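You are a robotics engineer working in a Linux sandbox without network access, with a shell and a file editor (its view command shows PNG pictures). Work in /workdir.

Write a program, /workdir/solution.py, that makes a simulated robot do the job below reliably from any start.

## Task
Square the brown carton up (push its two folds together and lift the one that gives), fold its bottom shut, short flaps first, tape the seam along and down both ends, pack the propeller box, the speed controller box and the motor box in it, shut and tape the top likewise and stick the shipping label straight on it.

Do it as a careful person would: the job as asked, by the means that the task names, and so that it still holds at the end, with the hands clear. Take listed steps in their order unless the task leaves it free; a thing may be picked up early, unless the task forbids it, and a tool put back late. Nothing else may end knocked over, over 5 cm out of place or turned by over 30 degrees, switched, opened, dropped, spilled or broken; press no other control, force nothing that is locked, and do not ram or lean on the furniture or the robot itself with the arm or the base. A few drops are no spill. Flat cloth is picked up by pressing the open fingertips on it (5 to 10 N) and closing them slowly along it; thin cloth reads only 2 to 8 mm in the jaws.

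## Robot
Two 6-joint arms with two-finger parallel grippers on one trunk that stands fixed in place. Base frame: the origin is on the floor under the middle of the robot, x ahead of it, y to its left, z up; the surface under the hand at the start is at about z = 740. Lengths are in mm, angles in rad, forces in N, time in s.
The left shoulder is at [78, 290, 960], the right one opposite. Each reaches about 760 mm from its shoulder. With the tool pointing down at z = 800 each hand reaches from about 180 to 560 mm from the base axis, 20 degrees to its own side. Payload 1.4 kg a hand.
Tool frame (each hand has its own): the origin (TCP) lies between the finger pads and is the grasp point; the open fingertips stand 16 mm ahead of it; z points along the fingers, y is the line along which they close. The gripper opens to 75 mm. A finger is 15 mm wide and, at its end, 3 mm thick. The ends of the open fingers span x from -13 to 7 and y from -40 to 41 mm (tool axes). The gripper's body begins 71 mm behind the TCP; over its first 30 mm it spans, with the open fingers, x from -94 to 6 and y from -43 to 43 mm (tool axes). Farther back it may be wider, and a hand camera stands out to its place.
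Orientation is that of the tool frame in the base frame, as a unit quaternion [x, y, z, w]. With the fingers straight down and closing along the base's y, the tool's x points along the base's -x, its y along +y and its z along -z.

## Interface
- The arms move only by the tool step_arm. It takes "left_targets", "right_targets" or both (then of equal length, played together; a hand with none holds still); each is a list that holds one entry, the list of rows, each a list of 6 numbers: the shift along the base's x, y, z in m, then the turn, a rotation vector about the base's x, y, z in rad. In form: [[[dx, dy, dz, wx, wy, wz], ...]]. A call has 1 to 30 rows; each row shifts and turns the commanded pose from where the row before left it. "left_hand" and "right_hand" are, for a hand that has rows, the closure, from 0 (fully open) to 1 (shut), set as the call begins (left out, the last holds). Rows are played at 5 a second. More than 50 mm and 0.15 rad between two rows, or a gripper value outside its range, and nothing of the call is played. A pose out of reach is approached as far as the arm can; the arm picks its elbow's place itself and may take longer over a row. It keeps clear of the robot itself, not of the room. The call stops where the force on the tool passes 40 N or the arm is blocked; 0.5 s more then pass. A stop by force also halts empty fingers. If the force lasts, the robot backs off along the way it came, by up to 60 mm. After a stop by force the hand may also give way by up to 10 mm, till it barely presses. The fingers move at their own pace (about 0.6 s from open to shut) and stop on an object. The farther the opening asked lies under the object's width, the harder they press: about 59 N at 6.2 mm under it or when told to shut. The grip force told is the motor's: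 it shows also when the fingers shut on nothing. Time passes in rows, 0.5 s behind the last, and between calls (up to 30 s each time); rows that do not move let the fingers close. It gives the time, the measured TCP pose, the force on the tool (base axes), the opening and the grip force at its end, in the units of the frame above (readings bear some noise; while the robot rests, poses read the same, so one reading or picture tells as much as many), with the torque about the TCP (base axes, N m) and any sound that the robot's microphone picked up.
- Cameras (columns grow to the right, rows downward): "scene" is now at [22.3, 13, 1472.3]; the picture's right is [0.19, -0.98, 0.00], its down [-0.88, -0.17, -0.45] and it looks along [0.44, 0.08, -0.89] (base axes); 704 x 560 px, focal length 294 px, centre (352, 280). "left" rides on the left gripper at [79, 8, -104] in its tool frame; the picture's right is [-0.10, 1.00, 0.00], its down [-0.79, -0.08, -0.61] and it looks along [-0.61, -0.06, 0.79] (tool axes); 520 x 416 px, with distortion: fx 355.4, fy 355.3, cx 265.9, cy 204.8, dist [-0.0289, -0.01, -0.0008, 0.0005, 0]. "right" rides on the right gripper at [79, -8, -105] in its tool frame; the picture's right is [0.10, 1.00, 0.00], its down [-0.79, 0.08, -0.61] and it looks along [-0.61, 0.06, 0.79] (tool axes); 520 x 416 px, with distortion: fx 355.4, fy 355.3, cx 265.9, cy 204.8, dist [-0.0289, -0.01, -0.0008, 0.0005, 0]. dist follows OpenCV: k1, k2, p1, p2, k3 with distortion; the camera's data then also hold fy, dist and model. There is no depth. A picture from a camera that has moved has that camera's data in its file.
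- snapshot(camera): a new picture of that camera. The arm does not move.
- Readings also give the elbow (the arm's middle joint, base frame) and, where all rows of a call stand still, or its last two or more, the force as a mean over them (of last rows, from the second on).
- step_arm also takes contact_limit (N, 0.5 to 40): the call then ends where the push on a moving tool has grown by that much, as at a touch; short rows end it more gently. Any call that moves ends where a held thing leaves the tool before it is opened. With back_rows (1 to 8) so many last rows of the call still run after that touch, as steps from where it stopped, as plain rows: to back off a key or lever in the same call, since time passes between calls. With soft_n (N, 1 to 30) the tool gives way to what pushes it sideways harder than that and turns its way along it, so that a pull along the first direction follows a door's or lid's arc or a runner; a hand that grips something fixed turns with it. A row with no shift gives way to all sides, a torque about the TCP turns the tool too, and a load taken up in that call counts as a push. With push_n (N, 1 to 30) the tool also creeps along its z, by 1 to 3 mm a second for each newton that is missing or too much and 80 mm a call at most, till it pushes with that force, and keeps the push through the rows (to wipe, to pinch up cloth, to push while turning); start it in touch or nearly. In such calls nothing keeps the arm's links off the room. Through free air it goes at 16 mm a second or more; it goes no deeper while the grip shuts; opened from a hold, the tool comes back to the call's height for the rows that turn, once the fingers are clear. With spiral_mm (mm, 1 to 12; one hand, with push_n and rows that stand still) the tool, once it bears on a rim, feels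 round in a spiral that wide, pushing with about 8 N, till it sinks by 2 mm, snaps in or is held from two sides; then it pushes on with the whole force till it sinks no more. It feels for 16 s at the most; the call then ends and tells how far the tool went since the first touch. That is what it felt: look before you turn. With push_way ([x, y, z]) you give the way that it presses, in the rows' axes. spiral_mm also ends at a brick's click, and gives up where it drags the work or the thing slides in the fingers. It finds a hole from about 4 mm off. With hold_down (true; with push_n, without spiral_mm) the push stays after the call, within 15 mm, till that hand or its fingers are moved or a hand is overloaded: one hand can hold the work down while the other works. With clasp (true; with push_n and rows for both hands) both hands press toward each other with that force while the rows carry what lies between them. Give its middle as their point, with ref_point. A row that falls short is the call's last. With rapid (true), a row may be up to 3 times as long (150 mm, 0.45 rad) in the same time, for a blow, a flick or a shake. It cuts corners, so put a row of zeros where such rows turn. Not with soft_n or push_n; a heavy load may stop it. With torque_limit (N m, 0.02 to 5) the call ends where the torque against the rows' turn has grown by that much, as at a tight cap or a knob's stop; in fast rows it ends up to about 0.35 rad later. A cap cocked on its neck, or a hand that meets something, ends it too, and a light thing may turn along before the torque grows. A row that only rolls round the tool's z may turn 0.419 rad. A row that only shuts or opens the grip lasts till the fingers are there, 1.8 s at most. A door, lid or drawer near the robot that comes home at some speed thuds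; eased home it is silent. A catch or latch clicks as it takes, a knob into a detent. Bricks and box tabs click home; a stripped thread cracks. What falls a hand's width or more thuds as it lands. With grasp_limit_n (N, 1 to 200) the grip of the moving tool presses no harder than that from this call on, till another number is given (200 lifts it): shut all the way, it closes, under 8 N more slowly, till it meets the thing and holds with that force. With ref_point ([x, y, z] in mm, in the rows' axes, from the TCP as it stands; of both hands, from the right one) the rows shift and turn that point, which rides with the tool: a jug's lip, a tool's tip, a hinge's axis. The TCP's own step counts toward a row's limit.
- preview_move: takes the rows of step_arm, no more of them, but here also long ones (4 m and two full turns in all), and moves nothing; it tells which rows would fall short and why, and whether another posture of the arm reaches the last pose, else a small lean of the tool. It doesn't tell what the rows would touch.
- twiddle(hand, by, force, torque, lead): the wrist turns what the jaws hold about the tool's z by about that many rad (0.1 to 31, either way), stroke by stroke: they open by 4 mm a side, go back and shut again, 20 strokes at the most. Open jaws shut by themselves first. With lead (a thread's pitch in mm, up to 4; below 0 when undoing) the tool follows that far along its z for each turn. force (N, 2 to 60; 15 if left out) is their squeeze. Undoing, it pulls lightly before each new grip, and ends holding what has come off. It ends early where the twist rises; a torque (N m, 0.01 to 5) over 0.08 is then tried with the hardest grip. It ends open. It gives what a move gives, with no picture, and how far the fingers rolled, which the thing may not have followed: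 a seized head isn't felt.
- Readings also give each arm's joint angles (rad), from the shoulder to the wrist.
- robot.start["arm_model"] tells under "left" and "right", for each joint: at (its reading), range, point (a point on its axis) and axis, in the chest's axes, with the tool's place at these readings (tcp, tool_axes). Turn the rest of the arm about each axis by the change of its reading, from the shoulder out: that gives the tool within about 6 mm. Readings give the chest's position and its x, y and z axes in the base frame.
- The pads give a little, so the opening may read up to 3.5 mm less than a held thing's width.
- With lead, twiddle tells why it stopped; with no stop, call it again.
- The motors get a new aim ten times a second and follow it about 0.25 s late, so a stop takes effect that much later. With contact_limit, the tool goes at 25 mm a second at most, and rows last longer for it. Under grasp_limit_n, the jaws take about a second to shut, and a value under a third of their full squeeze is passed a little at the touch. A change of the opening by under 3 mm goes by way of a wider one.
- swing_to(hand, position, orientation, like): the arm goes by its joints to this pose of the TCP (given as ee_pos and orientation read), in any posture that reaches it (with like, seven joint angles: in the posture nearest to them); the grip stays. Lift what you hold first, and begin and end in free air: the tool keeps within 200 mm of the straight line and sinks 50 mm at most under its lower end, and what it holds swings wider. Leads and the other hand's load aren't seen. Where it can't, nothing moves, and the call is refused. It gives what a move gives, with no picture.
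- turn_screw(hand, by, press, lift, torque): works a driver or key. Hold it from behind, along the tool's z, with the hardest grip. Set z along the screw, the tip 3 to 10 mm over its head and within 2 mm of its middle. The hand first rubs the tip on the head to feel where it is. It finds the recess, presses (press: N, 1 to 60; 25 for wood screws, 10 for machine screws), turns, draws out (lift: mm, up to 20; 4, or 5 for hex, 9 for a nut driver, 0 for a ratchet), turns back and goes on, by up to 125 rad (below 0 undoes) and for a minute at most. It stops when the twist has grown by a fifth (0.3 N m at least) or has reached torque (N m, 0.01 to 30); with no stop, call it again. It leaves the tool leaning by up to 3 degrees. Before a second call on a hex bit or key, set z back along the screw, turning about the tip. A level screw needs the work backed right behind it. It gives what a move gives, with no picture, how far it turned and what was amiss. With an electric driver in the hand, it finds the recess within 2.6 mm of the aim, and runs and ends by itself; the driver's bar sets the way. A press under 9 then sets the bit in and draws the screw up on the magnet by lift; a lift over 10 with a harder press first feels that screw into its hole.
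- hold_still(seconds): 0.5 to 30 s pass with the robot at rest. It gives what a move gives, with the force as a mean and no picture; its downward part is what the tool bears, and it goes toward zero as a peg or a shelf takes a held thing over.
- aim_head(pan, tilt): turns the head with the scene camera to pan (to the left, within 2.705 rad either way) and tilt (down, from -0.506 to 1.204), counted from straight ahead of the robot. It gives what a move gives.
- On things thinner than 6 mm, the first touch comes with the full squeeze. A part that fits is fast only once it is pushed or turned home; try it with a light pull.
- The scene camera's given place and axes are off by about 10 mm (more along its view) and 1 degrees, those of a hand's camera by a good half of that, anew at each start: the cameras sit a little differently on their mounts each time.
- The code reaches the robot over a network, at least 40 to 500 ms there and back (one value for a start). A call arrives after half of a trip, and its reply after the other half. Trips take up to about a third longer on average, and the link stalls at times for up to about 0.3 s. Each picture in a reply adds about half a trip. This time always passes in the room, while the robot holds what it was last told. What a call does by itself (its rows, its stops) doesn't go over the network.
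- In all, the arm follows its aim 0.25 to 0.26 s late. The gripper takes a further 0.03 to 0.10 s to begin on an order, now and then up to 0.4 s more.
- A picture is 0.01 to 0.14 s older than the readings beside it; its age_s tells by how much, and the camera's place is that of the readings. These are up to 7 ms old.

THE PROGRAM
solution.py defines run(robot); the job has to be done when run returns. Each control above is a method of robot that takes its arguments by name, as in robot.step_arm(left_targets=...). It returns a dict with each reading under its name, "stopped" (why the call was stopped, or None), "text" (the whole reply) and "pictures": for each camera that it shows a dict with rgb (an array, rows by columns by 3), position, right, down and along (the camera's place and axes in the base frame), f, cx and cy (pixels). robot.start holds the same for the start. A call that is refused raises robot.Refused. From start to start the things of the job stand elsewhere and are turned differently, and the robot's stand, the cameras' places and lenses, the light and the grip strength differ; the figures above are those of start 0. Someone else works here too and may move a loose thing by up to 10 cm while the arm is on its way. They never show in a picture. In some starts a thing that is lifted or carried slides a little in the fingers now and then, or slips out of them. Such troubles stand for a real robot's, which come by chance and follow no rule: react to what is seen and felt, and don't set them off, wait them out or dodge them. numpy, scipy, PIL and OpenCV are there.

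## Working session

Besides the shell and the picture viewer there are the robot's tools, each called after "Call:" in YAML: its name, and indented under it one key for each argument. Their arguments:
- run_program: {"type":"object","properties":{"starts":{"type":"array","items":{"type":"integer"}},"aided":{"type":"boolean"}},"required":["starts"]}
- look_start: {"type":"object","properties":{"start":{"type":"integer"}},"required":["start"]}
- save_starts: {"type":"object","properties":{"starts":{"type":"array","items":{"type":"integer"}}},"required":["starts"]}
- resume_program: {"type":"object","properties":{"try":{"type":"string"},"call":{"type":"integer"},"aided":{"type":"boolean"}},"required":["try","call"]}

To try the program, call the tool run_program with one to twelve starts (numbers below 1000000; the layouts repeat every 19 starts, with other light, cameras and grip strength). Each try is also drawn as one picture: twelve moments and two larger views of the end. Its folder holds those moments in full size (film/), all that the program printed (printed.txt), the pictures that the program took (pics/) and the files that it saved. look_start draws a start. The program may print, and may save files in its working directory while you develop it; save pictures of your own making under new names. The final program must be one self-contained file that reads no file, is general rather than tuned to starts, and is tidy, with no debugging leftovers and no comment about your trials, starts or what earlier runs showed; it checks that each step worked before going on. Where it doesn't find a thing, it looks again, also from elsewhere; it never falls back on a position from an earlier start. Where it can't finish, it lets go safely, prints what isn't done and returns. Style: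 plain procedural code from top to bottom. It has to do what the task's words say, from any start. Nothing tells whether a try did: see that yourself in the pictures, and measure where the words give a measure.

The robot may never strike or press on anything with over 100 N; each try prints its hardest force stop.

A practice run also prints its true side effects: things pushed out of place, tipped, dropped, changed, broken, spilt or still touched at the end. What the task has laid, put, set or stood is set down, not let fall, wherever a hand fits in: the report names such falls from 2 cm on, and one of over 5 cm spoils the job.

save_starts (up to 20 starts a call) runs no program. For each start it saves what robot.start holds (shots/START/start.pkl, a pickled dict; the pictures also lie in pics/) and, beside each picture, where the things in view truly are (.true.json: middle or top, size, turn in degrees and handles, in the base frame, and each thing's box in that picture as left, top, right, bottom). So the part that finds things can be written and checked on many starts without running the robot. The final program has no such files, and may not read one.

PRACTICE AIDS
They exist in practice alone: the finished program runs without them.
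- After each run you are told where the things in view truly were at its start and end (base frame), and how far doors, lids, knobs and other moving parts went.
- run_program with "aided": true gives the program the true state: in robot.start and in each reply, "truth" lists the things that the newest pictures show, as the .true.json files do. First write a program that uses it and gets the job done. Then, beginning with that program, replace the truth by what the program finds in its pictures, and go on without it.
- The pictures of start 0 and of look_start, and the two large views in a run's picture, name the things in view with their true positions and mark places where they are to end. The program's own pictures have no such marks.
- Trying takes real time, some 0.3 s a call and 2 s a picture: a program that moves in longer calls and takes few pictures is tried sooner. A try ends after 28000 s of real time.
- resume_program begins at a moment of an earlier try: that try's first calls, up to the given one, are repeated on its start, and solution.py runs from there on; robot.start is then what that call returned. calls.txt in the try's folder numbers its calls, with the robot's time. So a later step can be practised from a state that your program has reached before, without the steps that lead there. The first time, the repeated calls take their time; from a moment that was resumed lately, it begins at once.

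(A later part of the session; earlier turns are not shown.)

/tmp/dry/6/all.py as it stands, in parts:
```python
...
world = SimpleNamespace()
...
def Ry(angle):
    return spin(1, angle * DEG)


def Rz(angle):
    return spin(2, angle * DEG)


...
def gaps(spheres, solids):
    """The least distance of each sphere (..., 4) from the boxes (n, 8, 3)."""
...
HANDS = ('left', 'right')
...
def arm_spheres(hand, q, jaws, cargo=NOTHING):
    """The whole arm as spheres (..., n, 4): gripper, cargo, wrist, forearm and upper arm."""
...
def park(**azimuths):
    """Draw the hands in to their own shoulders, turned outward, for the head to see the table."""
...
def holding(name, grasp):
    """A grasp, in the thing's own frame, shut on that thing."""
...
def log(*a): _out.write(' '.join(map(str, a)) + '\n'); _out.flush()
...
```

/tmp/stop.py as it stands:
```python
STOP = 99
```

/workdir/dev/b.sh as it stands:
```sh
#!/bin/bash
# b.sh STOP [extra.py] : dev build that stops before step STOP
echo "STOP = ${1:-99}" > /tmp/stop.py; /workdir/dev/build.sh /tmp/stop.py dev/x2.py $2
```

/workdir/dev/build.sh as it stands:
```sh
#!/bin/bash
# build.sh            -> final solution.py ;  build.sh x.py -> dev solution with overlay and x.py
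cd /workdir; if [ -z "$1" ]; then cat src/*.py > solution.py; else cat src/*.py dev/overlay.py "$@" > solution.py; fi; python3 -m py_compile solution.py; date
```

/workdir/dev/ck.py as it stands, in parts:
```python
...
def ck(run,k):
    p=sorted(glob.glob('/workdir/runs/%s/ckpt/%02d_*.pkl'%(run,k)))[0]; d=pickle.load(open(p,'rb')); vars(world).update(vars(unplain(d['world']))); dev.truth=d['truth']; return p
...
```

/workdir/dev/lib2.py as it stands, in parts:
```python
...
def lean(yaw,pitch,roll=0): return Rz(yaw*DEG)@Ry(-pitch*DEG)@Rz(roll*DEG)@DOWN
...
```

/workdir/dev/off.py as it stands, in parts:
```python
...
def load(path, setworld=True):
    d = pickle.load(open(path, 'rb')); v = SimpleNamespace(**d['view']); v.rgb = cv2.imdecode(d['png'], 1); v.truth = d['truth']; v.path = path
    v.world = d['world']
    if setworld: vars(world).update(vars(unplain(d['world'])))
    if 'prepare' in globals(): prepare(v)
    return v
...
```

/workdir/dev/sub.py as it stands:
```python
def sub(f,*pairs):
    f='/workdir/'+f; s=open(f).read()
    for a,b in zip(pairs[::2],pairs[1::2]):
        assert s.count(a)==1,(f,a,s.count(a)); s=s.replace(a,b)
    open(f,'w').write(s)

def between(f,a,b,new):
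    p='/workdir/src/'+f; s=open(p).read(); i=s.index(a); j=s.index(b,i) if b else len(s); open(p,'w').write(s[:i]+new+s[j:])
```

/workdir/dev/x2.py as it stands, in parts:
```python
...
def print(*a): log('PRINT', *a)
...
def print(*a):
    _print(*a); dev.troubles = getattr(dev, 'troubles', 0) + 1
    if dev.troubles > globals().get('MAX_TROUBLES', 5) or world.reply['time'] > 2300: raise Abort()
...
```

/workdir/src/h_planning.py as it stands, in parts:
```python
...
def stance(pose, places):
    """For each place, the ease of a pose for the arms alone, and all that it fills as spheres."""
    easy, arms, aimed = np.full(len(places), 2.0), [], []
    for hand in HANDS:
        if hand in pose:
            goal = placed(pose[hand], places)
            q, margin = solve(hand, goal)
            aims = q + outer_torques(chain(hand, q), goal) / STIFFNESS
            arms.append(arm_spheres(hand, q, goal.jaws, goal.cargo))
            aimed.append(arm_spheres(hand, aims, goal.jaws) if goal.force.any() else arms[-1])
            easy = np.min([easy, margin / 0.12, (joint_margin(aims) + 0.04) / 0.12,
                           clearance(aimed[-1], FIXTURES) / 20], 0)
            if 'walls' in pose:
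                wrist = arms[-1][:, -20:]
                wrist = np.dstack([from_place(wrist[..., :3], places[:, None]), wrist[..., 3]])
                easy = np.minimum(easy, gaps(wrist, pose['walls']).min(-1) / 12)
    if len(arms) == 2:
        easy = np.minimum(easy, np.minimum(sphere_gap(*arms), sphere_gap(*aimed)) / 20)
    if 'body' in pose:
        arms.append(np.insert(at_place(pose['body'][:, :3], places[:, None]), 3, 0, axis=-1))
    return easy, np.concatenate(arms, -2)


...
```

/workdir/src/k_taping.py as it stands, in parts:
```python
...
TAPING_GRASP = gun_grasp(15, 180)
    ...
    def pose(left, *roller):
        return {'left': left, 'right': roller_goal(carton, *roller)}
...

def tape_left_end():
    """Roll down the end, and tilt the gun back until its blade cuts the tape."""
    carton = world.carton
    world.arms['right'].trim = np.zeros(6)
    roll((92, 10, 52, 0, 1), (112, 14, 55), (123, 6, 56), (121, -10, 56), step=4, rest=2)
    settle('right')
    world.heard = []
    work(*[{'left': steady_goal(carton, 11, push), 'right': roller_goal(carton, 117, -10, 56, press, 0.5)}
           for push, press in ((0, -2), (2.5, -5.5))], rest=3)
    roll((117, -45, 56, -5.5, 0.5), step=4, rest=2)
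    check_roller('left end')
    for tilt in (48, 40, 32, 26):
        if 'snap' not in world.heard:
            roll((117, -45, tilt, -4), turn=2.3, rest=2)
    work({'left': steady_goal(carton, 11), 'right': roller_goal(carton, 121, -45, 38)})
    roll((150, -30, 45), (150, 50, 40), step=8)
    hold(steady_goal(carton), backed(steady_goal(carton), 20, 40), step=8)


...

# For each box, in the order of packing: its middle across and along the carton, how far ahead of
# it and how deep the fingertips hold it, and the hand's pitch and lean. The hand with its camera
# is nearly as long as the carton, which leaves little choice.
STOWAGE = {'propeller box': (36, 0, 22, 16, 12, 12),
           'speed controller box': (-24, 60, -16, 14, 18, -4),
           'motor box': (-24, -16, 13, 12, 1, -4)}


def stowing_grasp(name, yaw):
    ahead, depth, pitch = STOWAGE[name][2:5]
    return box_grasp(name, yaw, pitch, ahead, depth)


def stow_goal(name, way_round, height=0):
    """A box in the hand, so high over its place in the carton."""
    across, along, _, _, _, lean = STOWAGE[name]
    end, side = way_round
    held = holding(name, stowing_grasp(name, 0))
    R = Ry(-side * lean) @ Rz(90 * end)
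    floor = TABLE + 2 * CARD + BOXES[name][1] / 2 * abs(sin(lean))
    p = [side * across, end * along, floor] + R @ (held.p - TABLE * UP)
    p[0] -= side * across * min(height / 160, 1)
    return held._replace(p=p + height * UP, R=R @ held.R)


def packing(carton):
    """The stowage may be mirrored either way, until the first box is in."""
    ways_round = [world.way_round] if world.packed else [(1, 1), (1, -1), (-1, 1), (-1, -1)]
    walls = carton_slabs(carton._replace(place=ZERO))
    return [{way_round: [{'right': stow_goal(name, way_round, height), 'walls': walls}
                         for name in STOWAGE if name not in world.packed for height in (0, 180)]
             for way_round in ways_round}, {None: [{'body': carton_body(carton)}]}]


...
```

```bash
cd /workdir; cat > /tmp/e.py <<'E'
exec(open('/workdir/dev/sub.py').read())
between('k_taping.py',"# For each box, in the order of packing","def stowing_grasp","""# For each box, in the order of packing: its middle across and along the carton, how far ahead of
# it and how deep the fingertips hold it, and the hand's pitch and lean. The hand with its camera
# is nearly as long as the carton and the wrist has to clear the far flap, which leaves little choice.
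STOWAGE = {'propeller box': (40, 0, 10, 14, 5, 19),
           'speed controller box': (-18, -50, 20, 12, -13, -2),
           'motor box': (-21, 30, -13, 12, 3, -5)}


""")
sub('src/k_taping.py',"""    end, side = way_round
""","","R = Ry(-side * lean) @ Rz(90 * end)","R = Ry(-lean) @ Rz(90 * way_round)","p = [side * across, end * along, floor]","p = [across, way_round * along, floor]","p[0] -= side * across *","p[0] -= across *",
'''    """The stowage may be mirrored either way, until the first box is in."""
    ways_round = [world.way_round] if world.packed else [(1, 1), (1, -1), (-1, 1), (-1, -1)]''','''    """The stowage may be turned end for end, until the first box is in."""
    ways_round = [world.way_round] if world.packed else [-1, 1]''',
"""    tape_left_end()
""","""    tape_left_end()
    park(left=5)
""")
sub('src/h_planning.py',"gaps(wrist, pose['walls']).min(-1) / 12)","gaps(wrist, pose['walls']).min(-1) / 10 + 0.2)")
E
python /tmp/e.py; cat > /tmp/t.py <<'E'
exec(open('/workdir/dev/off.py').read()); exec(open('/workdir/dev/emap.py').read()); exec(open('/workdir/dev/ck.py').read())
for run in ('050_start1','050_start8'):
    ck(run,11); L=pickle.load(open('/workdir/runs/%s/log.pkl'%run,'rb')); cargo=holding('tape gun',TAPING_GRASP).cargo
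    T=open('/workdir/runs/%s/out.txt'%run).read().split('\n')
    for line in T:
        if '>> put tape gun' in line:
            n=int(line.split()[0]); e=[e for e in L if e[0]==n][0]
            if e[4]['right'][4]!='tape gun': continue
            q={h:e[4][h][1] for h in HANDS}
            A=arm_spheres('left',q['left'],0); B=arm_spheres('right',q['right'],23,cargo)
            d=norm(A[:,None,:3]-B[None,:,:3],axis=-1)-A[:,None,3]-B[None,:,3]
            print(run,n,'gap %.0f'%d.min(),np.unravel_index(d.argmin(),d.shape),len(A),len(B), [ (x[0],x[3]['time']) for x in L if n<=x[0]<=n+3])
E
python /tmp/t.py; dev/dall.sh 3 7 6 16 10
```

```text
050_start1 112 gap 526 (np.int64(41), np.int64(56)) 42 57 [(112, 230.6), (113, 233.9), (114, 236.1), (115, 237.4)]
050_start1 263 gap 30 (np.int64(12), np.int64(23)) 42 57 [(263, 597.9), (264, 605.6), (265, 612.2), (266, 614.3)]
050_start1 542 gap 30 (np.int64(12), np.int64(23)) 42 57 [(542, 1268.0), (543, 1276.0), (544, 1282.8), (545, 1284.8)]
050_start1 598 gap 537 (np.int64(41), np.int64(56)) 42 57 [(598, 1409.1), (599, 1412.1), (600, 1414.4), (601, 1415.6)]
050_start8 77 gap 518 (np.int64(34), np.int64(50)) 42 57 [(77, 166.9), (78, 169.8), (79, 172.0), (80, 173.3)]
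050_start8 256 gap 29 (np.int64(12), np.int64(23)) 42 57 [(256, 625.4), (257, 632.7), (258, 639.4), (259, 640.6)]
050_start8 547 gap 29 (np.int64(12), np.int64(23)) 42 57 [(547, 1342.6), (548, 1349.9), (549, 1355.0), (550, 1357.2)]
050_start8 595 gap 531 (np.int64(41), np.int64(56)) 42 57 [(595, 1466.9), (596, 1469.7), (597, 1472.0), (598, 1473.2)]
7 OK cpu 118 sim 1189 calls 380 views 59 carries 9 picks 11 ['l-label feeder -12', 'l-label feeder -6']
6 OK cpu 131 sim 1204 calls 385 views 58 carries 12 picks 9 ['l-fix -0', 'l-fix 2', 'l-label feeder -17', 'l-label feeder -7', 'l-label feeder 4', 'r-fix 1']
16 OK cpu 108 sim 1180 calls 376 views 59 carries 10 picks 10 ['l-label feeder -11', 'l-label feeder -5', 'r-label feeder 6']
10 OK cpu 120 sim 1141 calls 365 views 55 carries 10 picks 9 ['l-label feeder -15', 'l-label feeder -6', 'l-label feeder 5', 'r-label feeder 1', 'r-label feeder 3']
```

```bash
cd /workdir; dev/b.sh 99; cat dev/s3.sh
```

```text
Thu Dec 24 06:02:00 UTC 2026
#!/bin/bash
# very short log: steps, carries, true state, prints
grep "^STEP\|PRINT\|TRUE\|>> carry\|>> p[iu][ct]k\? \|>> shove\|HEARD\|CHECK \|leant\|GAVE\|END\|Error\|ALL DONE" $1 | sed 's/known.*err/err/; s/  */ /g; s/\[ /[/g' | cut -c1-${2:-120}
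```

Call:
run_program:
  starts: [45,44,48,54,57,42,51,47,56,40]
  aided: true

```text
start 45: the program ran to its end; ended at 631 s after 258 calls; force stops 0; side effects: none; picture: runs/051_start45/film.png
truly, at the start (base frame, mm): brown carton middle [365.0, -230.0, 742.0], turned -90.0 degrees; propeller box middle [365.0, 5.0, 754.0], turned -93.0 degrees; brown carton inside top [323.0, -230.0, 813.0], turned -90.0 degrees; speed controller box middle [335.0, 151.0, 753.0], turned 175.0 degrees; motor box middle [234.0, -67.0, 761.0], turned 27.0 degrees; shipping label middle [468.0, 0.0, 815.0], turned -90.0 degrees; brown carton back wall middle [365.0, -370.0, 751.0], turned to 178.0 degrees (shut 90.0, open 0.0); brown carton back bottom flap middle [281.0, -370.0, 751.0], turned to 0.0 degrees (shut 90.0, open 0.0); brown carton back top flap middle [449.0, -370.0, 751.0], turned to 0.0 degrees (shut 90.0, open 0.0); brown carton front bottom flap middle [281.0, -230.0, 742.0], turned to 0.0 degrees (shut 90.0, open 0.0); brown carton left wall middle [365.0, -195.0, 748.0], turned to 2.0 degrees (shut 90.0, open 0.0); brown carton left bottom flap middle [285.0, -195.0, 748.0], turned to 0.0 degrees (shut 90.0, open 0.0); label feeder middle [501.0, 0.0, 777.0], turned -90.0 degrees; brown carton front top flap middle [449.0, -230.0, 742.0], turned to 0.0 degrees (shut 90.0, open 0.0); brown carton left top flap middle [445.0, -195.0, 748.0], turned to 0.0 degrees (shut 90.0, open 0.0); red tape gun middle [389.0, -591.0, 769.0], turned 10.0 degrees
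truly, at the end (base frame, mm): brown carton middle [259.0, -129.0, 855.0], turned -119.0 degrees; propeller box middle [327.0, 50.0, 754.0], turned -160.0 degrees; speed controller box middle [335.0, 151.0, 753.0], turned 175.0 degrees; motor box middle [245.0, 223.0, 761.0], turned 40.0 degrees; shipping label middle [468.0, 0.0, 815.0], turned -90.0 degrees; brown carton right bottom flap middle [287.0, -227.0, 904.0], turned to 85.3 degrees (shut 90.0, open 0.0); brown carton back bottom flap middle [369.0, -193.0, 939.0], turned to 24.4 degrees (shut 90.0, open 0.0); brown carton back wall middle [384.0, -201.0, 859.0], turned to 91.3 degrees (shut 90.0, open 0.0); brown carton front bottom flap middle [278.0, -139.0, 931.0], turned to 40.5 degrees (shut 90.0, open 0.0); brown carton back top flap middle [385.0, -201.0, 775.0], turned to 1.3 degrees (shut 90.0, open 0.0); brown carton left bottom flap middle [354.0, -102.0, 903.0], turned to 87.1 degrees (shut 90.0, open 0.0); brown carton front top flap middle [249.0, -124.0, 774.0], turned to -21.4 degrees (shut 90.0, open 0.0); red tape gun middle [436.0, -713.0, 769.0], turned 15.0 degrees; brown carton left wall middle [373.0, -71.0, 857.0], turned to 88.7 degrees (shut 90.0, open 0.0); label feeder middle [501.0, 0.0, 777.0], turned -90.0 degrees; brown carton left top flap middle [374.0, -73.0, 777.0], turned to 1.3 degrees (shut 90.0, open 0.0)
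truly, parts that move: brown carton back wall turns from 90 (shut) to 0 (open) degrees: 178 at the start, 45 to 178 on the way, 91.3 at the end; brown carton back bottom flap turns from 90 (shut) to 0 (open) degrees: 0 at the start, -1.5 to 48.8 on the way, 24.4 at the end; brown carton back top flap turns from 90 (shut) to 0 (open) degrees: 0 at the start, -1.4 to 1.3 on the way, 1.3 at the end; brown carton front bottom flap turns from 90 (shut) to 0 (open) degrees: 0 at the start, -1.5 to 73.3 on the way, 40.5 at the end; brown carton left wall turns from 90 (shut) to 0 (open) degrees: 2 at the start, 2 to 135 on the way, 88.7 at the end; brown carton left bottom flap turns from 90 (shut) to 0 (open) degrees: 0 at the start, 0 to 144.4 on the way, 87.1 at the end; brown carton front top flap turns from 90 (shut) to 0 (open) degrees: 0 at the start, -50.5 to 3.2 on the way, -21.4 at the end; brown carton left top flap turns from 90 (shut) to 0 (open) degrees: 0 at the start, -3.7 to 1.3 on the way, 1.3 at the end

start 44: the program ran to its end; ended at 1631 s after 613 calls; force stops 0; side effects: spares carton front top is still touched; picture: runs/051_start44/film.png
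truly, at the start (base frame, mm): propeller box middle [245.0, 144.0, 754.0], turned -178.0 degrees; brown carton inside top [290.0, -153.0, 813.0], turned -50.0 degrees; speed controller box middle [413.0, 236.0, 753.0], turned -4.0 degrees; motor box middle [306.0, 309.0, 761.0], turned -148.0 degrees; shipping label middle [383.0, 74.0, 815.0], turned -68.0 degrees; brown carton left wall middle [300.0, -99.0, 748.0], turned to 2.0 degrees (shut 90.0, open 0.0); brown carton left bottom flap middle [238.0, -150.0, 748.0], turned to 0.0 degrees (shut 90.0, open 0.0); brown carton front bottom flap middle [258.0, -180.0, 742.0], turned to 0.0 degrees (shut 90.0, open 0.0); brown carton left top flap middle [361.0, -48.0, 748.0], turned to 0.0 degrees (shut 90.0, open 0.0); brown carton front top flap middle [386.0, -72.0, 742.0], turned to 0.0 degrees (shut 90.0, open 0.0); brown carton back wall middle [412.0, -233.0, 751.0], turned to 178.0 degrees (shut 90.0, open 0.0); brown carton back bottom flap middle [348.0, -287.0, 751.0], turned to 0.0 degrees (shut 90.0, open 0.0); brown carton back top flap middle [476.0, -179.0, 751.0], turned to 0.0 degrees (shut 90.0, open 0.0); label feeder middle [413.0, 86.0, 777.0], turned -68.0 degrees; carton leaflet middle [673.0, -95.0, 873.0], turned -94.0 degrees; red tape gun middle [340.0, -524.0, 769.0], turned 15.0 degrees
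truly, at the end (base frame, mm): brown carton middle [459.0, -228.0, 790.0], turned -92.0 degrees; propeller box middle [434.0, -226.0, 761.0], turned -92.0 degrees; motor box middle [367.0, -246.0, 767.0], turned -2.0 degrees; shipping label middle [383.0, 74.0, 815.0], turned -68.0 degrees; brown carton left top flap middle [389.0, -153.0, 836.0], turned to 87.2 degrees (shut 90.0, open 0.0); brown carton front top flap middle [444.0, -227.0, 870.0], turned to 25.0 degrees (shut 90.0, open 0.0); brown carton left wall middle [391.0, -118.0, 790.0], turned to 90.6 degrees (shut 90.0, open 0.0); brown carton back top flap middle [339.0, -222.0, 866.0], turned to 40.2 degrees (shut 90.0, open 0.0); brown carton right top flap middle [386.0, -296.0, 838.0], turned to 84.8 degrees (shut 90.0, open 0.0); brown carton back wall middle [316.0, -221.0, 790.0], turned to 89.4 degrees (shut 90.0, open 0.0); brown carton right wall middle [384.0, -331.0, 790.0], turned to 90.6 degrees (shut 90.0, open 0.0); carton leaflet middle [673.0, -95.0, 873.0], turned -94.0 degrees; label feeder middle [413.0, 86.0, 777.0], turned -68.0 degrees; red tape gun middle [549.0, -506.0, 769.0], turned 45.0 degrees
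truly, parts that move: brown carton left wall turns from 90 (shut) to 0 (open) degrees: 2 at the start, 2 to 135 on the way, 90.6 at the end; brown carton left bottom flap turns from 90 (shut) to 0 (open) degrees: 0 at the start, 0 to 142.6 on the way, 89.7 at the end; brown carton front bottom flap turns from 90 (shut) to 0 (open) degrees: 0 at the start, -1.4 to 90.3 on the way, 89.9 at the end; brown carton left top flap turns from 90 (shut) to 0 (open) degrees: 0 at the start, -0.7 to 145 on the way, 87.2 at the end; brown carton front top flap turns from 90 (shut) to 0 (open) degrees: 0 at the start, -0.1 to 48.8 on the way, 25 at the end; brown carton back wall turns from 90 (shut) to 0 (open) degrees: 178 at the start, 45 to 178 on the way, 89.4 at the end; brown carton back bottom flap turns from 90 (shut) to 0 (open) degrees: 0 at the start, -1.5 to 90.3 on the way, 89.9 at the end; brown carton back top flap turns from 90 (shut) to 0 (open) degrees: 0 at the start, -1.4 to 73.3 on the way, 40.2 at the end

start 48: the program ran to its end; ended at 1532 s after 596 calls; force stops 0; side effects: none; picture: runs/051_start48/film.png
truly, at the start (base frame, mm): brown carton middle [347.0, -216.0, 742.0], turned -97.0 degrees; propeller box middle [369.0, 12.0, 754.0], turned -87.0 degrees; brown carton inside top [305.0, -210.0, 813.0], turned -97.0 degrees; speed controller box middle [240.0, 165.0, 753.0], turned 73.0 degrees; motor box middle [291.0, 59.0, 761.0], turned 96.0 degrees; shipping label middle [466.0, 9.0, 815.0], turned -77.0 degrees; brown carton left wall middle [351.0, -181.0, 748.0], turned to 2.0 degrees (shut 90.0, open 0.0); brown carton left bottom flap middle [272.0, -171.0, 748.0], turned to 0.0 degrees (shut 90.0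, open 0.0); brown carton front bottom flap middle [263.0, -205.0, 742.0], turned to 0.0 degrees (shut 90.0, open 0.0); brown carton back wall middle [329.0, -355.0, 751.0], turned to 178.0 degrees (shut 90.0, open 0.0); brown carton back bottom flap middle [245.0, -344.0, 751.0], turned to 0.0 degrees (shut 90.0, open 0.0); brown carton left top flap middle [430.0, -191.0, 748.0], turned to 0.0 degrees (shut 90.0, open 0.0); brown carton front top flap middle [430.0, -227.0, 742.0], turned to 0.0 degrees (shut 90.0, open 0.0); brown carton back top flap middle [412.0, -365.0, 751.0], turned to 0.0 degrees (shut 90.0, open 0.0); label feeder middle [498.0, 16.0, 777.0], turned -77.0 degrees; red tape gun middle [450.0, -567.0, 769.0], turned 3.0 degrees
truly, at the end (base frame, mm): brown carton middle [394.0, -174.0, 790.0], turned -98.0 degrees; propeller box middle [370.0, -167.0, 761.0], turned 81.0 degrees; brown carton inside top [323.0, -164.0, 748.0], turned -98.0 degrees; shipping label middle [466.0, 9.0, 815.0], turned -77.0 degrees; brown carton right wall middle [308.0, -270.0, 790.0], turned to 90.0 degrees (shut 90.0, open 0.0); brown carton right top flap middle [313.0, -234.0, 837.0], turned to 85.8 degrees (shut 90.0, open 0.0); brown carton left wall middle [339.0, -58.0, 790.0], turned to 90.0 degrees (shut 90.0, open 0.0); brown carton left top flap middle [333.0, -93.0, 837.0], turned to 86.1 degrees (shut 90.0, open 0.0); brown carton front top flap middle [371.0, -171.0, 865.0], turned to 40.2 degrees (shut 90.0, open 0.0); label feeder middle [498.0, 16.0, 777.0], turned -77.0 degrees; brown carton back top flap middle [275.0, -157.0, 865.0], turned to 40.5 degrees (shut 90.0, open 0.0); brown carton left bottom flap middle [333.0, -93.0, 745.0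], turned to 89.7 degrees (shut 90.0, open 0.0); brown carton back wall middle [252.0, -153.0, 790.0], turned to 90.0 degrees (shut 90.0, open 0.0); brown carton front bottom flap middle [359.0, -169.0, 742.0], turned to 90.0 degrees (shut 90.0, open 0.0); brown carton back bottom flap middle [287.0, -158.0, 742.0], turned to 90.0 degrees (shut 90.0, open 0.0); red tape gun middle [512.0, -551.0, 769.0], turned 34.0 degrees
truly, parts that move: brown carton left wall turns from 90 (shut) to 0 (open) degrees: 2 at the start, 2 to 135 on the way, 90 at the end; brown carton left bottom flap turns from 90 (shut) to 0 (open) degrees: 0 at the start, 0 to 148.6 on the way, 89.7 at the end; brown carton front bottom flap turns from 90 (shut) to 0 (open) degrees: 0 at the start, -1.5 to 90.3 on the way, 90 at the end; brown carton back wall turns from 90 (shut) to 0 (open) degrees: 178 at the start, 45 to 178 on the way, 90 at the end; brown carton back bottom flap turns from 90 (shut) to 0 (open) degrees: 0 at the start, -1.5 to 90.3 on the way, 90 at the end; brown carton left top flap turns from 90 (shut) to 0 (open) degrees: 0 at the start, -1.5 to 143.3 on the way, 86.1 at the end; brown carton front top flap turns from 90 (shut) to 0 (open) degrees: 0 at the start, -0.2 to 72 on the way, 40.2 at the end; brown carton back top flap turns from 90 (shut) to 0 (open) degrees: 0 at the start, -2.1 to 72.8 on the way, 40.5 at the end

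start 54: the program ran to its end; ended at 1495 s after 602 calls; force stops 0; side effects: none; picture: runs/051_start54/film.png
truly, at the start (base frame, mm): propeller box middle [390.0, 176.0, 754.0], turned -154.0 degrees; brown carton inside top [445.0, -202.0, 813.0], turned -109.0 degrees; speed controller box middle [346.0, -17.0, 753.0], turned 61.0 degrees; motor box middle [568.0, 182.0, 761.0], turned -75.0 degrees; shipping label middle [471.0, 33.0, 815.0], turned -92.0 degrees; brown carton back bottom flap middle [361.0, -320.0, 751.0], turned to 0.0 degrees (shut 90.0, open 0.0); brown carton front bottom flap middle [406.0, -188.0, 742.0], turned to 0.0 degrees (shut 90.0, open 0.0); brown carton left bottom flap middle [421.0, -156.0, 748.0], turned to 0.0 degrees (shut 90.0, open 0.0); brown carton back wall middle [440.0, -348.0, 751.0], turned to 178.0 degrees (shut 90.0, open 0.0); brown carton left wall middle [497.0, -182.0, 748.0], turned to 2.0 degrees (shut 90.0, open 0.0); brown carton back top flap middle [519.0, -375.0, 751.0], turned to 0.0 degrees (shut 90.0, open 0.0); brown carton front top flap middle [565.0, -242.0, 742.0], turned to 0.0 degrees (shut 90.0, open 0.0); brown carton left top flap middle [572.0, -208.0, 748.0], turned to 0.0 degrees (shut 90.0, open 0.0); label feeder middle [504.0, 32.0, 777.0], turned -92.0 degrees
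truly, at the end (base frame, mm): brown carton middle [472.0, -250.0, 790.0], turned -94.0 degrees; propeller box middle [443.0, -240.0, 761.0], turned 85.0 degrees; motor box middle [382.0, -266.0, 767.0], turned 176.0 degrees; shipping label middle [471.0, 33.0, 815.0], turned -92.0 degrees; brown carton right top flap middle [395.0, -315.0, 837.0], turned to 85.3 degrees (shut 90.0, open 0.0); brown carton back top flap middle [351.0, -240.0, 865.0], turned to 40.2 degrees (shut 90.0, open 0.0); brown carton right wall middle [392.0, -351.0, 790.0], turned to 90.8 degrees (shut 90.0, open 0.0); brown carton front top flap middle [454.0, -249.0, 870.0], turned to 28.6 degrees (shut 90.0, open 0.0); brown carton back wall middle [328.0, -238.0, 790.0], turned to 89.2 degrees (shut 90.0, open 0.0); brown carton left top flap middle [404.0, -173.0, 836.0], turned to 86.7 degrees (shut 90.0, open 0.0); red tape gun middle [536.0, -565.0, 769.0], turned 30.0 degrees; brown carton left wall middle [407.0, -138.0, 790.0], turned to 90.8 degrees (shut 90.0, open 0.0); label feeder middle [504.0, 32.0, 777.0], turned -92.0 degrees
truly, parts that move: brown carton back bottom flap turns from 90 (shut) to 0 (open) degrees: 0 at the start, -1.5 to 90.3 on the way, 89.8 at the end; brown carton front bottom flap turns from 90 (shut) to 0 (open) degrees: 0 at the start, -1.5 to 90.4 on the way, 89.8 at the end; brown carton left bottom flap turns from 90 (shut) to 0 (open) degrees: 0 at the start, 0 to 148.2 on the way, 89.7 at the end; brown carton back wall turns from 90 (shut) to 0 (open) degrees: 178 at the start, 45 to 178 on the way, 89.2 at the end; brown carton left wall turns from 90 (shut) to 0 (open) degrees: 2 at the start, 2 to 135 on the way, 90.8 at the end; brown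 carton back top flap turns from 90 (shut) to 0 (open) degrees: 0 at the start, -0.8 to 72.8 on the way, 40.2 at the end; brown carton front top flap turns from 90 (shut) to 0 (open) degrees: 0 at the start, 0 to 56.6 on the way, 28.6 at the end; brown carton left top flap turns from 90 (shut) to 0 (open) degrees: 0 at the start, -1.5 to 139.6 on the way, 86.7 at the end

start 57: the program ran to its end; ended at 1449 s after 550 calls; force stops 0; side effects: spares carton front top is still touched; picture: runs/051_start57/film.png
truly, at the start (base frame, mm): brown carton middle [365.0, -80.0, 742.0], turned -90.0 degrees; propeller box middle [365.0, 155.0, 754.0], turned -93.0 degrees; brown carton inside top [323.0, -80.0, 813.0], turned -90.0 degrees; speed controller box middle [222.0, 278.0, 753.0], turned 2.0 degrees; motor box middle [237.0, 108.0, 761.0], turned -65.0 degrees; shipping label middle [468.0, 150.0, 815.0], turned -90.0 degrees; brown carton left bottom flap middle [285.0, -45.0, 748.0], turned to 0.0 degrees (shut 90.0, open 0.0); brown carton left wall middle [365.0, -45.0, 748.0], turned to 2.0 degrees (shut 90.0, open 0.0); brown carton front bottom flap middle [281.0, -80.0, 742.0], turned to 0.0 degrees (shut 90.0, open 0.0); brown carton left top flap middle [445.0, -45.0, 748.0], turned to 0.0 degrees (shut 90.0, open 0.0); brown carton front top flap middle [449.0, -80.0, 742.0], turned to 0.0 degrees (shut 90.0, open 0.0); brown carton back bottom flap middle [281.0, -220.0, 751.0], turned to 0.0 degrees (shut 90.0, open 0.0); brown carton back wall middle [365.0, -220.0, 751.0], turned to 178.0 degrees (shut 90.0, open 0.0); brown carton back top flap middle [449.0, -220.0, 751.0], turned to 0.0 degrees (shut 90.0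, open 0.0); label feeder middle [501.0, 150.0, 777.0], turned -90.0 degrees; carton leaflet middle [699.0, -150.0, 873.0], turned -90.0 degrees
truly, at the end (base frame, mm): brown carton middle [473.0, -209.0, 790.0], turned -90.0 degrees; propeller box middle [443.0, -209.0, 761.0], turned -90.0 degrees; speed controller box middle [385.0, -161.0, 760.0], turned 88.0 degrees; motor box middle [384.0, -236.0, 767.0], turned 0.0 degrees; shipping label middle [468.0, 150.0, 815.0], turned -90.0 degrees; brown carton left top flap middle [400.0, -136.0, 835.0], turned to 88.1 degrees (shut 90.0, open 0.0); brown carton left wall middle [401.0, -101.0, 790.0], turned to 91.0 degrees (shut 90.0, open 0.0); brown carton front top flap middle [439.0, -209.0, 849.0], turned to 72.2 degrees (shut 90.0, open 0.0); brown carton back top flap middle [352.0, -206.0, 865.0], turned to 40.5 degrees (shut 90.0, open 0.0); brown carton back wall middle [329.0, -206.0, 790.0], turned to 89.0 degrees (shut 90.0, open 0.0); brown carton right top flap middle [401.0, -279.0, 835.0], turned to 88.8 degrees (shut 90.0, open 0.0); brown carton right wall middle [401.0, -314.0, 790.0], turned to 91.0 degrees (shut 90.0, open 0.0); carton leaflet middle [699.0, -150.0, 873.0], turned -90.0 degrees; label feeder middle [501.0, 150.0, 777.0], turned -90.0 degrees; red tape gun middle [562.0, -545.0, 769.0], turned 34.0 degrees
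truly, parts that move: brown carton left bottom flap turns from 90 (shut) to 0 (open) degrees: 0 at the start, 0 to 145.5 on the way, 89.7 at the end; brown carton left wall turns from 90 (shut) to 0 (open) degrees: 2 at the start, 2 to 135 on the way, 91 at the end; brown carton front bottom flap turns from 90 (shut) to 0 (open) degrees: 0 at the start, -0.3 to 90.4 on the way, 90 at the end; brown carton left top flap turns from 90 (shut) to 0 (open) degrees: 0 at the start, -1.2 to 144.6 on the way, 88.1 at the end; brown carton front top flap turns from 90 (shut) to 0 (open) degrees: 0 at the start, 0 to 72.3 on the way, 72.2 at the end; brown carton back bottom flap turns from 90 (shut) to 0 (open) degrees: 0 at the start, 0 to 90.3 on the way, 90 at the end; brown carton back wall turns from 90 (shut) to 0 (open) degrees: 178 at the start, 45 to 178 on the way, 89 at the end; brown carton back top flap turns from 90 (shut) to 0 (open) degrees: 0 at the start, -2.2 to 73.4 on the way, 40.5 at the end

start 42: the program ran to its end; ended at 1794 s after 669 calls; force stops 0; side effects: none; picture: runs/051_start42/film.png
truly, at the start (base frame, mm): propeller box middle [349.0, 124.0, 754.0], turned 92.0 degrees; brown carton inside top [278.0, -226.0, 813.0], turned -64.0 degrees; speed controller box middle [263.0, 57.0, 753.0], turned 8.0 degrees; motor box middle [263.0, -31.0, 761.0], turned -71.0 degrees; shipping label middle [477.0, 39.0, 815.0], turned -74.0 degrees; brown carton left wall middle [300.0, -177.0, 748.0], turned to 2.0 degrees (shut 90.0, open 0.0); brown carton left bottom flap middle [228.0, -211.0, 748.0], turned to 0.0 degrees (shut 90.0, open 0.0); brown carton front bottom flap middle [240.0, -244.0, 742.0],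 turned to 0.0 degrees (shut 90.0, open 0.0); brown carton left top flap middle [372.0, -142.0, 748.0], turned to 0.0 degrees (shut 90.0, open 0.0); brown carton front top flap middle [391.0, -172.0, 742.0], turned to 0.0 degrees (shut 90.0, open 0.0); brown carton back wall middle [376.0, -334.0, 751.0], turned to 178.0 degrees (shut 90.0, open 0.0); brown carton back bottom flap middle [301.0, -371.0, 751.0], turned to 0.0 degrees (shut 90.0, open 0.0); brown carton back top flap middle [452.0, -298.0, 751.0], turned to 0.0 degrees (shut 90.0, open 0.0); red tape gun middle [401.0, -543.0, 769.0], turned 11.0 degrees; label feeder middle [509.0, 48.0, 777.0], turned -74.0 degrees; carton leaflet middle [719.0, -277.0, 873.0], turned -87.0 degrees
truly, at the end (base frame, mm): motor box middle [463.0, -170.0, 767.0], turned 126.0 degrees; shipping label middle [477.0, 39.0, 815.0], turned -74.0 degrees; brown carton back wall middle [410.0, -186.0, 790.0], turned to 90.7 degrees (shut 90.0, open 0.0); brown carton back top flap middle [439.0, -165.0, 838.0], turned to 90.2 degrees (shut 90.0, open 0.0); red tape gun middle [466.0, -637.0, 769.0], turned 18.0 degrees; brown carton right wall middle [530.0, -230.0, 790.0], turned to 89.3 degrees (shut 90.0, open 0.0); label feeder middle [509.0, 48.0, 777.0], turned -74.0 degrees; brown carton front top flap middle [496.0, -122.0, 838.0], turned to 90.3 degrees (shut 90.0, open 0.0); brown carton left top flap middle [426.0, -86.0, 834.0], turned to 90.0 degrees (shut 90.0, open 0.0); brown carton left wall middle [404.0, -57.0, 790.0], turned to 89.3 degrees (shut 90.0, open 0.0)
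truly, parts that move: brown carton left wall turns from 90 (shut) to 0 (open) degrees: 2 at the start, 2 to 135 on the way, 89.3 at the end; brown carton left bottom flap turns from 90 (shut) to 0 (open) degrees: 0 at the start, 0 to 144.4 on the way, 89.7 at the end; brown carton front bottom flap turns from 90 (shut) to 0 (open) degrees: 0 at the start, -1.5 to 90.4 on the way, 89.9 at the end; brown carton left top flap turns from 90 (shut) to 0 (open) degrees: 0 at the start, -1.5 to 143 on the way, 90 at the end; brown carton front top flap turns from 90 (shut) to 0 (open) degrees: 0 at the start, -0.1 to 90.3 on the way, 90.3 at the end; brown carton back wall turns from 90 (shut) to 0 (open) degrees: 178 at the start, 45 to 178 on the way, 90.7 at the end; brown carton back bottom flap turns from 90 (shut) to 0 (open) degrees: 0 at the start, -1.5 to 90.3 on the way, 89.9 at the end; brown carton back top flap turns from 90 (shut) to 0 (open) degrees: 0 at the start, -0.9 to 90.4 on the way, 90.2 at the end

start 51: the program ran to its end; ended at 1150 s after 474 calls; force stops 0; side effects: none; picture: runs/051_start51/film.png
truly, at the start (base frame, mm): brown carton middle [365.0, -180.0, 742.0], turned -90.0 degrees; propeller box middle [278.0, 204.0, 754.0], turned -5.0 degrees; brown carton inside top [323.0, -180.0, 813.0], turned -90.0 degrees; speed controller box middle [349.0, 105.0, 753.0], turned 49.0 degrees; motor box middle [240.0, -21.0, 761.0], turned 166.0 degrees; shipping label middle [468.0, 50.0, 815.0], turned -90.0 degrees; brown carton left wall middle [365.0, -145.0, 748.0], turned to 2.0 degrees (shut 90.0, open 0.0); brown carton left top flap middle [445.0, -145.0, 748.0], turned to 0.0 degrees (shut 90.0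, open 0.0); brown carton front top flap middle [449.0, -180.0, 742.0], turned to 0.0 degrees (shut 90.0, open 0.0); brown carton left bottom flap middle [285.0, -145.0, 748.0], turned to 0.0 degrees (shut 90.0, open 0.0); brown carton back wall middle [365.0, -320.0, 751.0], turned to 178.0 degrees (shut 90.0, open 0.0); brown carton front bottom flap middle [281.0, -180.0, 742.0], turned to 0.0 degrees (shut 90.0, open 0.0); brown carton back top flap middle [449.0, -320.0, 751.0], turned to 0.0 degrees (shut 90.0, open 0.0); brown carton back bottom flap middle [281.0, -320.0, 751.0], turned to 0.0 degrees (shut 90.0, open 0.0); label feeder middle [501.0, 50.0, 777.0], turned -90.0 degrees; carton leaflet middle [699.0, -250.0, 873.0], turned -90.0 degrees
truly, at the end (base frame, mm): brown carton middle [433.0, -173.0, 790.0], turned -97.0 degrees; propeller box middle [278.0, 204.0, 754.0], turned -5.0 degrees; brown carton inside top [362.0, -164.0, 748.0], turned -97.0 degrees; speed controller box middle [349.0, 105.0, 753.0], turned 49.0 degrees; motor box middle [239.0, 79.0, 761.0], turned 77.0 degrees; shipping label middle [468.0, 50.0, 815.0], turned -90.0 degrees; brown carton right top flap middle [349.0, -271.0, 870.0], turned to 1.1 degrees (shut 90.0, open 0.0); brown carton right wall middle [349.0, -272.0, 790.0], turned to 89.0 degrees (shut 90.0, open 0.0); brown carton back top flap middle [291.0, -158.0, 874.0], turned to 1.3 degrees (shut 90.0, open 0.0); brown carton front top flap middle [433.0, -173.0, 874.0], turned to 0.2 degrees (shut 90.0, open 0.0); brown carton right bottom flap middle [353.0, -236.0, 746.0], turned to 89.8 degrees (shut 90.0, open 0.0); brown carton back wall middle [290.0, -158.0, 790.0], turned to 91.0 degrees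 (shut 90.0, open 0.0); red tape gun middle [522.0, -560.0, 769.0], turned 31.0 degrees; brown carton back bottom flap middle [325.0, -162.0, 742.0], turned to 89.9 degrees (shut 90.0, open 0.0); brown carton front bottom flap middle [397.0, -168.0, 742.0], turned to 90.1 degrees (shut 90.0, open 0.0); label feeder middle [501.0, 50.0, 777.0], turned -90.0 degrees
truly, parts that move: brown carton left wall turns from 90 (shut) to 0 (open) degrees: 2 at the start, 2 to 135 on the way, 89 at the end; brown carton left top flap turns from 90 (shut) to 0 (open) degrees: 0 at the start, -0.4 to 0 on the way, -0.3 at the end; brown carton front top flap turns from 90 (shut) to 0 (open) degrees: 0 at the start, -0.1 to 3.1 on the way, 0.2 at the end; brown carton left bottom flap turns from 90 (shut) to 0 (open) degrees: 0 at the start, -0.4 to 147.2 on the way, 89.8 at the end; brown carton back wall turns from 90 (shut) to 0 (open) degrees: 178 at the start, 45 to 178 on the way, 91 at the end; brown carton front bottom flap turns from 90 (shut) to 0 (open) degrees: 0 at the start, -1.5 to 90.3 on the way, 90.1 at the end; brown carton back top flap turns from 90 (shut) to 0 (open) degrees: 0 at the start, -0.4 to 2.2 on the way, 1.3 at the end; brown carton back bottom flap turns from 90 (shut) to 0 (open) degrees: 0 at the start, -1.5 to 90.3 on the way, 89.9 at the end

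start 47: the program ran to its end; ended at 268 s after 115 calls; force stops 0; side effects: none; picture: runs/051_start47/film.png
truly, at the start (base frame, mm): brown carton middle [361.0, -205.0, 742.0], turned -115.0 degrees; propeller box middle [362.0, 176.0, 754.0], turned -31.0 degrees; brown carton inside top [323.0, -187.0, 813.0], turned -115.0 degrees; speed controller box middle [236.0, 198.0, 753.0], turned 112.0 degrees; motor box middle [272.0, 28.0, 761.0], turned 32.0 degrees; shipping label middle [498.0, 42.0, 815.0], turned -65.0 degrees; brown carton left wall middle [376.0, -173.0, 748.0], turned to 2.0 degrees (shut 90.0, open 0.0); brown carton left bottom flap middle [304.0, -139.0, 748.0], turned to 0.0 degrees (shut 90.0, open 0.0); brown carton front bottom flap middle [285.0, -169.0, 742.0], turned to 0.0 degrees (shut 90.0, open 0.0); brown carton left top flap middle [449.0, -207.0, 748.0], turned to 0.0 degrees (shut 90.0, open 0.0); brown carton front top flap middle [437.0, -240.0, 742.0], turned to 0.0 degrees (shut 90.0, open 0.0); brown carton back wall middle [302.0, -331.0, 751.0], turned to 178.0 degrees (shut 90.0, open 0.0); brown carton back bottom flap middle [226.0, -296.0, 751.0], turned to 0.0 degrees (shut 90.0, open 0.0); brown carton back top flap middle [378.0, -367.0, 751.0], turned to 0.0 degrees (shut 90.0, open 0.0); label feeder middle [528.0, 56.0, 777.0], turned -65.0 degrees; carton leaflet middle [679.0, -333.0, 873.0], turned -92.0 degrees
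truly, at the end (base frame, mm): brown carton middle [361.0, -205.0, 742.0], turned -115.0 degrees; propeller box middle [362.0, 176.0, 754.0], turned -31.0 degrees; brown carton inside top [323.0, -187.0, 813.0], turned -115.0 degrees; speed controller box middle [236.0, 198.0, 753.0], turned 112.0 degrees; motor box middle [272.0, 28.0, 761.0], turned 32.0 degrees; shipping label middle [498.0, 42.0, 815.0], turned -65.0 degrees; brown carton back wall middle [302.0, -331.0, 751.0], turned to 178.0 degrees (shut 90.0, open 0.0); brown carton back top flap middle [378.0, -367.0, 751.0], turned to 0.0 degrees (shut 90.0, open 0.0); red tape gun middle [382.0, -567.0, 769.0], turned 28.0 degrees; brown carton back bottom flap middle [226.0, -296.0, 751.0], turned to 0.0 degrees (shut 90.0, open 0.0); brown carton front top flap middle [437.0, -240.0, 742.0], turned to 0.0 degrees (shut 90.0, open 0.0); brown carton front bottom flap middle [285.0, -169.0, 742.0], turned to 0.0 degrees (shut 90.0, open 0.0); brown carton left wall middle [376.0, -173.0, 748.0], turned to 2.0 degrees (shut 90.0, open 0.0); brown carton left top flap middle [449.0, -207.0, 748.0], turned to 0.0 degrees (shut 90.0, open 0.0); brown carton left bottom flap middle [304.0, -139.0, 748.0], turned to 0.0 degrees (shut 90.0, open 0.0); label feeder middle [528.0, 56.0, 777.0], turned -65.0 degrees
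truly, parts that move: brown carton left wall turns from 90 (shut) to 0 (open) degrees: 2 at the start, 2 to 2 on the way, 2 at the end; brown carton left bottom flap turns from 90 (shut) to 0 (open) degrees: 0 at the start, 0 to 0 on the way, 0 at the end; brown carton front bottom flap turns from 90 (shut) to 0 (open) degrees: 0 at the start, 0 to 0 on the way, 0 at the end; brown carton left top flap turns from 90 (shut) to 0 (open) degrees: 0 at the start, 0 to 0 on the way, 0 at the end; brown carton front top flap turns from 90 (shut) to 0 (open) degrees: 0 at the start, 0 to 0 on the way, 0 at the end; brown carton back wall turns from 90 (shut) to 0 (open) degrees: 178 at the start, 178 to 178 on the way, 178 at the end; brown carton back bottom flap turns from 90 (shut) to 0 (open) degrees: 0 at the start, 0 to 0 on the way, 0 at the end; brown carton back top flap turns from 90 (shut) to 0 (open) degrees: 0 at the start, 0 to 0 on the way, 0 at the end

start 56: the program ran to its end; ended at 927 s after 396 calls; force stops 0; side effects: spares carton back bottom is still touched; spares carton front bottom is still touched; sc gun is still touched; picture: runs/051_start56/film.png
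truly, at the start (base frame, mm): propeller box middle [397.0, 234.0, 754.0], turned 100.0 degrees; brown carton inside top [420.0, -195.0, 813.0], turned -99.0 degrees; speed controller box middle [304.0, 22.0, 753.0], turned 97.0 degrees; motor box middle [273.0, -154.0, 761.0], turned 173.0 degrees; shipping label middle [480.0, 58.0, 815.0], turned -74.0 degrees; brown carton back bottom flap middle [356.0, -326.0, 751.0], turned to 0.0 degrees (shut 90.0, open 0.0); brown carton front bottom flap middle [378.0, -188.0, 742.0], turned to 0.0 degrees (shut 90.0, open 0.0); brown carton back wall middle [439.0, -339.0, 751.0], turned to 178.0 degrees (shut 90.0, open 0.0); brown carton left bottom flap middle [388.0, -154.0, 748.0], turned to 0.0 degrees (shut 90.0, open 0.0); brown carton left wall middle [467.0, -166.0, 748.0], turned to 2.0 degrees (shut 90.0, open 0.0); brown carton back top flap middle [522.0, -353.0, 751.0], turned to 0.0 degrees (shut 90.0, open 0.0); brown carton front top flap middle [544.0, -214.0, 742.0], turned to 0.0 degrees (shut 90.0, open 0.0); brown carton left top flap middle [546.0, -179.0, 748.0], turned to 0.0 degrees (shut 90.0, open 0.0); label feeder middle [511.0, 68.0, 777.0], turned -74.0 degrees; red tape gun middle [399.0, -568.0, 769.0], turned 16.0 degrees; carton leaflet middle [757.0, -227.0, 873.0], turned -88.0 degrees
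truly, at the end (base frame, mm): brown carton middle [349.0, -205.0, 859.0], turned -49.0 degrees; propeller box middle [397.0, 234.0, 754.0], turned 100.0 degrees; speed controller box middle [299.0, 113.0, 753.0], turned 102.0 degrees; motor box middle [298.0, 224.0, 761.0], turned 159.0 degrees; brown carton left bottom flap middle [357.0, -105.0, 903.0], turned to 90.1 degrees (shut 90.0, open 0.0); red tape gun middle [515.0, -290.0, 1027.0], turned 136.0 degrees; brown carton left wall middle [334.0, -78.0, 859.0], turned to 89.7 degrees (shut 90.0, open 0.0); brown carton front bottom flap middle [376.0, -182.0, 907.0], turned to 90.3 degrees (shut 90.0, open 0.0); brown carton back bottom flap middle [431.0, -136.0, 907.0], turned to 90.3 degrees (shut 90.0, open 0.0); brown carton back wall middle [458.0, -112.0, 859.0], turned to 90.3 degrees (shut 90.0, open 0.0); brown carton left top flap middle [334.0, -78.0, 779.0], turned to 0.0 degrees (shut 90.0, open 0.0); brown carton front top flap middle [350.0, -205.0, 775.0], turned to 2.0 degrees (shut 90.0, open 0.0); brown carton back top flap middle [458.0, -112.0, 775.0], turned to -0.2 degrees (shut 90.0, open 0.0); carton leaflet middle [757.0, -227.0, 873.0], turned -88.0 degrees
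truly, parts that move: brown carton back bottom flap turns from 90 (shut) to 0 (open) degrees: 0 at the start, -1.5 to 90.4 on the way, 90.3 at the end; brown carton front bottom flap turns from 90 (shut) to 0 (open) degrees: 0 at the start, -1.5 to 90.3 on the way, 90.3 at the end; brown carton back wall turns from 90 (shut) to 0 (open) degrees: 178 at the start, 45 to 178 on the way, 90.3 at the end; brown carton left bottom flap turns from 90 (shut) to 0 (open) degrees: 0 at the start, 0 to 146.7 on the way, 90.1 at the end; brown carton left wall turns from 90 (shut) to 0 (open) degrees: 2 at the start, 2 to 135 on the way, 89.7 at the end; brown carton back top flap turns from 90 (shut) to 0 (open) degrees: 0 at the start, -1.5 to 2.5 on the way, -0.2 at the end; brown carton front top flap turns from 90 (shut) to 0 (open) degrees: 0 at the start, 0 to 4.2 on the way, 2 at the end; brown carton left top flap turns from 90 (shut) to 0 (open) degrees: 0 at the start, 0 to 0 on the way, 0 at the end

start 40: the program ran to its end; ended at 635 s after 284 calls; force stops 0; side effects: none; picture: runs/051_start40/film.png
truly, at the start (base frame, mm): brown carton middle [440.0, -151.0, 742.0], turned -90.0 degrees; propeller box middle [415.0, 105.0, 754.0], turned -93.0 degrees; brown carton inside top [398.0, -151.0, 813.0], turned -90.0 degrees; speed controller box middle [299.0, 194.0, 753.0], turned 64.0 degrees; motor box middle [341.0, 30.0, 761.0], turned -88.0 degrees; shipping label middle [518.0, 100.0, 815.0], turned -90.0 degrees; brown carton front bottom flap middle [356.0, -151.0, 742.0], turned to 0.0 degrees (shut 90.0, open 0.0); brown carton left bottom flap middle [360.0, -116.0, 748.0], turned to 0.0 degrees (shut 90.0,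 open 0.0); brown carton back bottom flap middle [356.0, -291.0, 751.0], turned to 0.0 degrees (shut 90.0, open 0.0); brown carton left wall middle [440.0, -116.0, 748.0], turned to 2.0 degrees (shut 90.0, open 0.0); brown carton back wall middle [440.0, -291.0, 751.0], turned to 178.0 degrees (shut 90.0, open 0.0); brown carton left top flap middle [520.0, -116.0, 748.0], turned to 0.0 degrees (shut 90.0, open 0.0); brown carton front top flap middle [524.0, -151.0, 742.0], turned to 0.0 degrees (shut 90.0, open 0.0); brown carton back top flap middle [524.0, -291.0, 751.0], turned to 0.0 degrees (shut 90.0, open 0.0); red tape gun middle [439.0, -491.0, 769.0], turned 10.0 degrees; label feeder middle [551.0, 100.0, 777.0], turned -90.0 degrees
truly, at the end (base frame, mm): brown carton middle [363.0, -197.0, 859.0], turned -51.0 degrees; propeller box middle [415.0, 105.0, 754.0], turned -93.0 degrees; brown carton inside top [419.0, -152.0, 901.0], turned -51.0 degrees; speed controller box middle [299.0, 194.0, 753.0], turned 64.0 degrees; motor box middle [381.0, 247.0, 761.0], turned -60.0 degrees; shipping label middle [518.0, 100.0, 815.0], turned -90.0 degrees; brown carton front bottom flap middle [380.0, -182.0, 935.0], turned to 39.8 degrees (shut 90.0, open 0.0); brown carton right bottom flap middle [464.0, -208.0, 906.0], turned to 86.1 degrees (shut 90.0, open 0.0); brown carton right wall middle [486.0, -236.0, 859.0], turned to 89.5 degrees (shut 90.0, open 0.0); brown carton front top flap middle [363.0, -196.0, 775.0], turned to 0.8 degrees (shut 90.0, open 0.0); brown carton right top flap middle [486.0, -236.0, 779.0], turned to -0.0 degrees (shut 90.0, open 0.0); brown carton back bottom flap middle [458.0, -122.0, 935.0], turned to 39.7 degrees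 (shut 90.0, open 0.0); brown carton left bottom flap middle [375.0, -97.0, 906.0], turned to 86.1 degrees (shut 90.0, open 0.0); red tape gun middle [500.0, -655.0, 769.0], turned 30.0 degrees; label feeder middle [551.0, 100.0, 777.0], turned -90.0 degrees; brown carton left wall middle [353.0, -69.0, 859.0], turned to 89.5 degrees (shut 90.0, open 0.0)
truly, parts that move: brown carton front bottom flap turns from 90 (shut) to 0 (open) degrees: 0 at the start, 0 to 72.7 on the way, 39.8 at the end; brown carton left bottom flap turns from 90 (shut) to 0 (open) degrees: 0 at the start, 0 to 143.3 on the way, 86.1 at the end; brown carton back bottom flap turns from 90 (shut) to 0 (open) degrees: 0 at the start, 0 to 72.2 on the way, 39.7 at the end; brown carton left wall turns from 90 (shut) to 0 (open) degrees: 2 at the start, 2 to 135 on the way, 89.5 at the end; brown carton back wall turns from 90 (shut) to 0 (open) degrees: 178 at the start, 45 to 178 on the way, 90.5 at the end; brown carton left top flap turns from 90 (shut) to 0 (open) degrees: 0 at the start, 0 to 0 on the way, 0 at the end; brown carton front top flap turns from 90 (shut) to 0 (open) degrees: 0 at the start, 0 to 2.6 on the way, 0.8 at the end; brown carton back top flap turns from 90 (shut) to 0 (open) degrees: 0 at the start, -0.8 to 1.7 on the way, 1.1 at the end
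```

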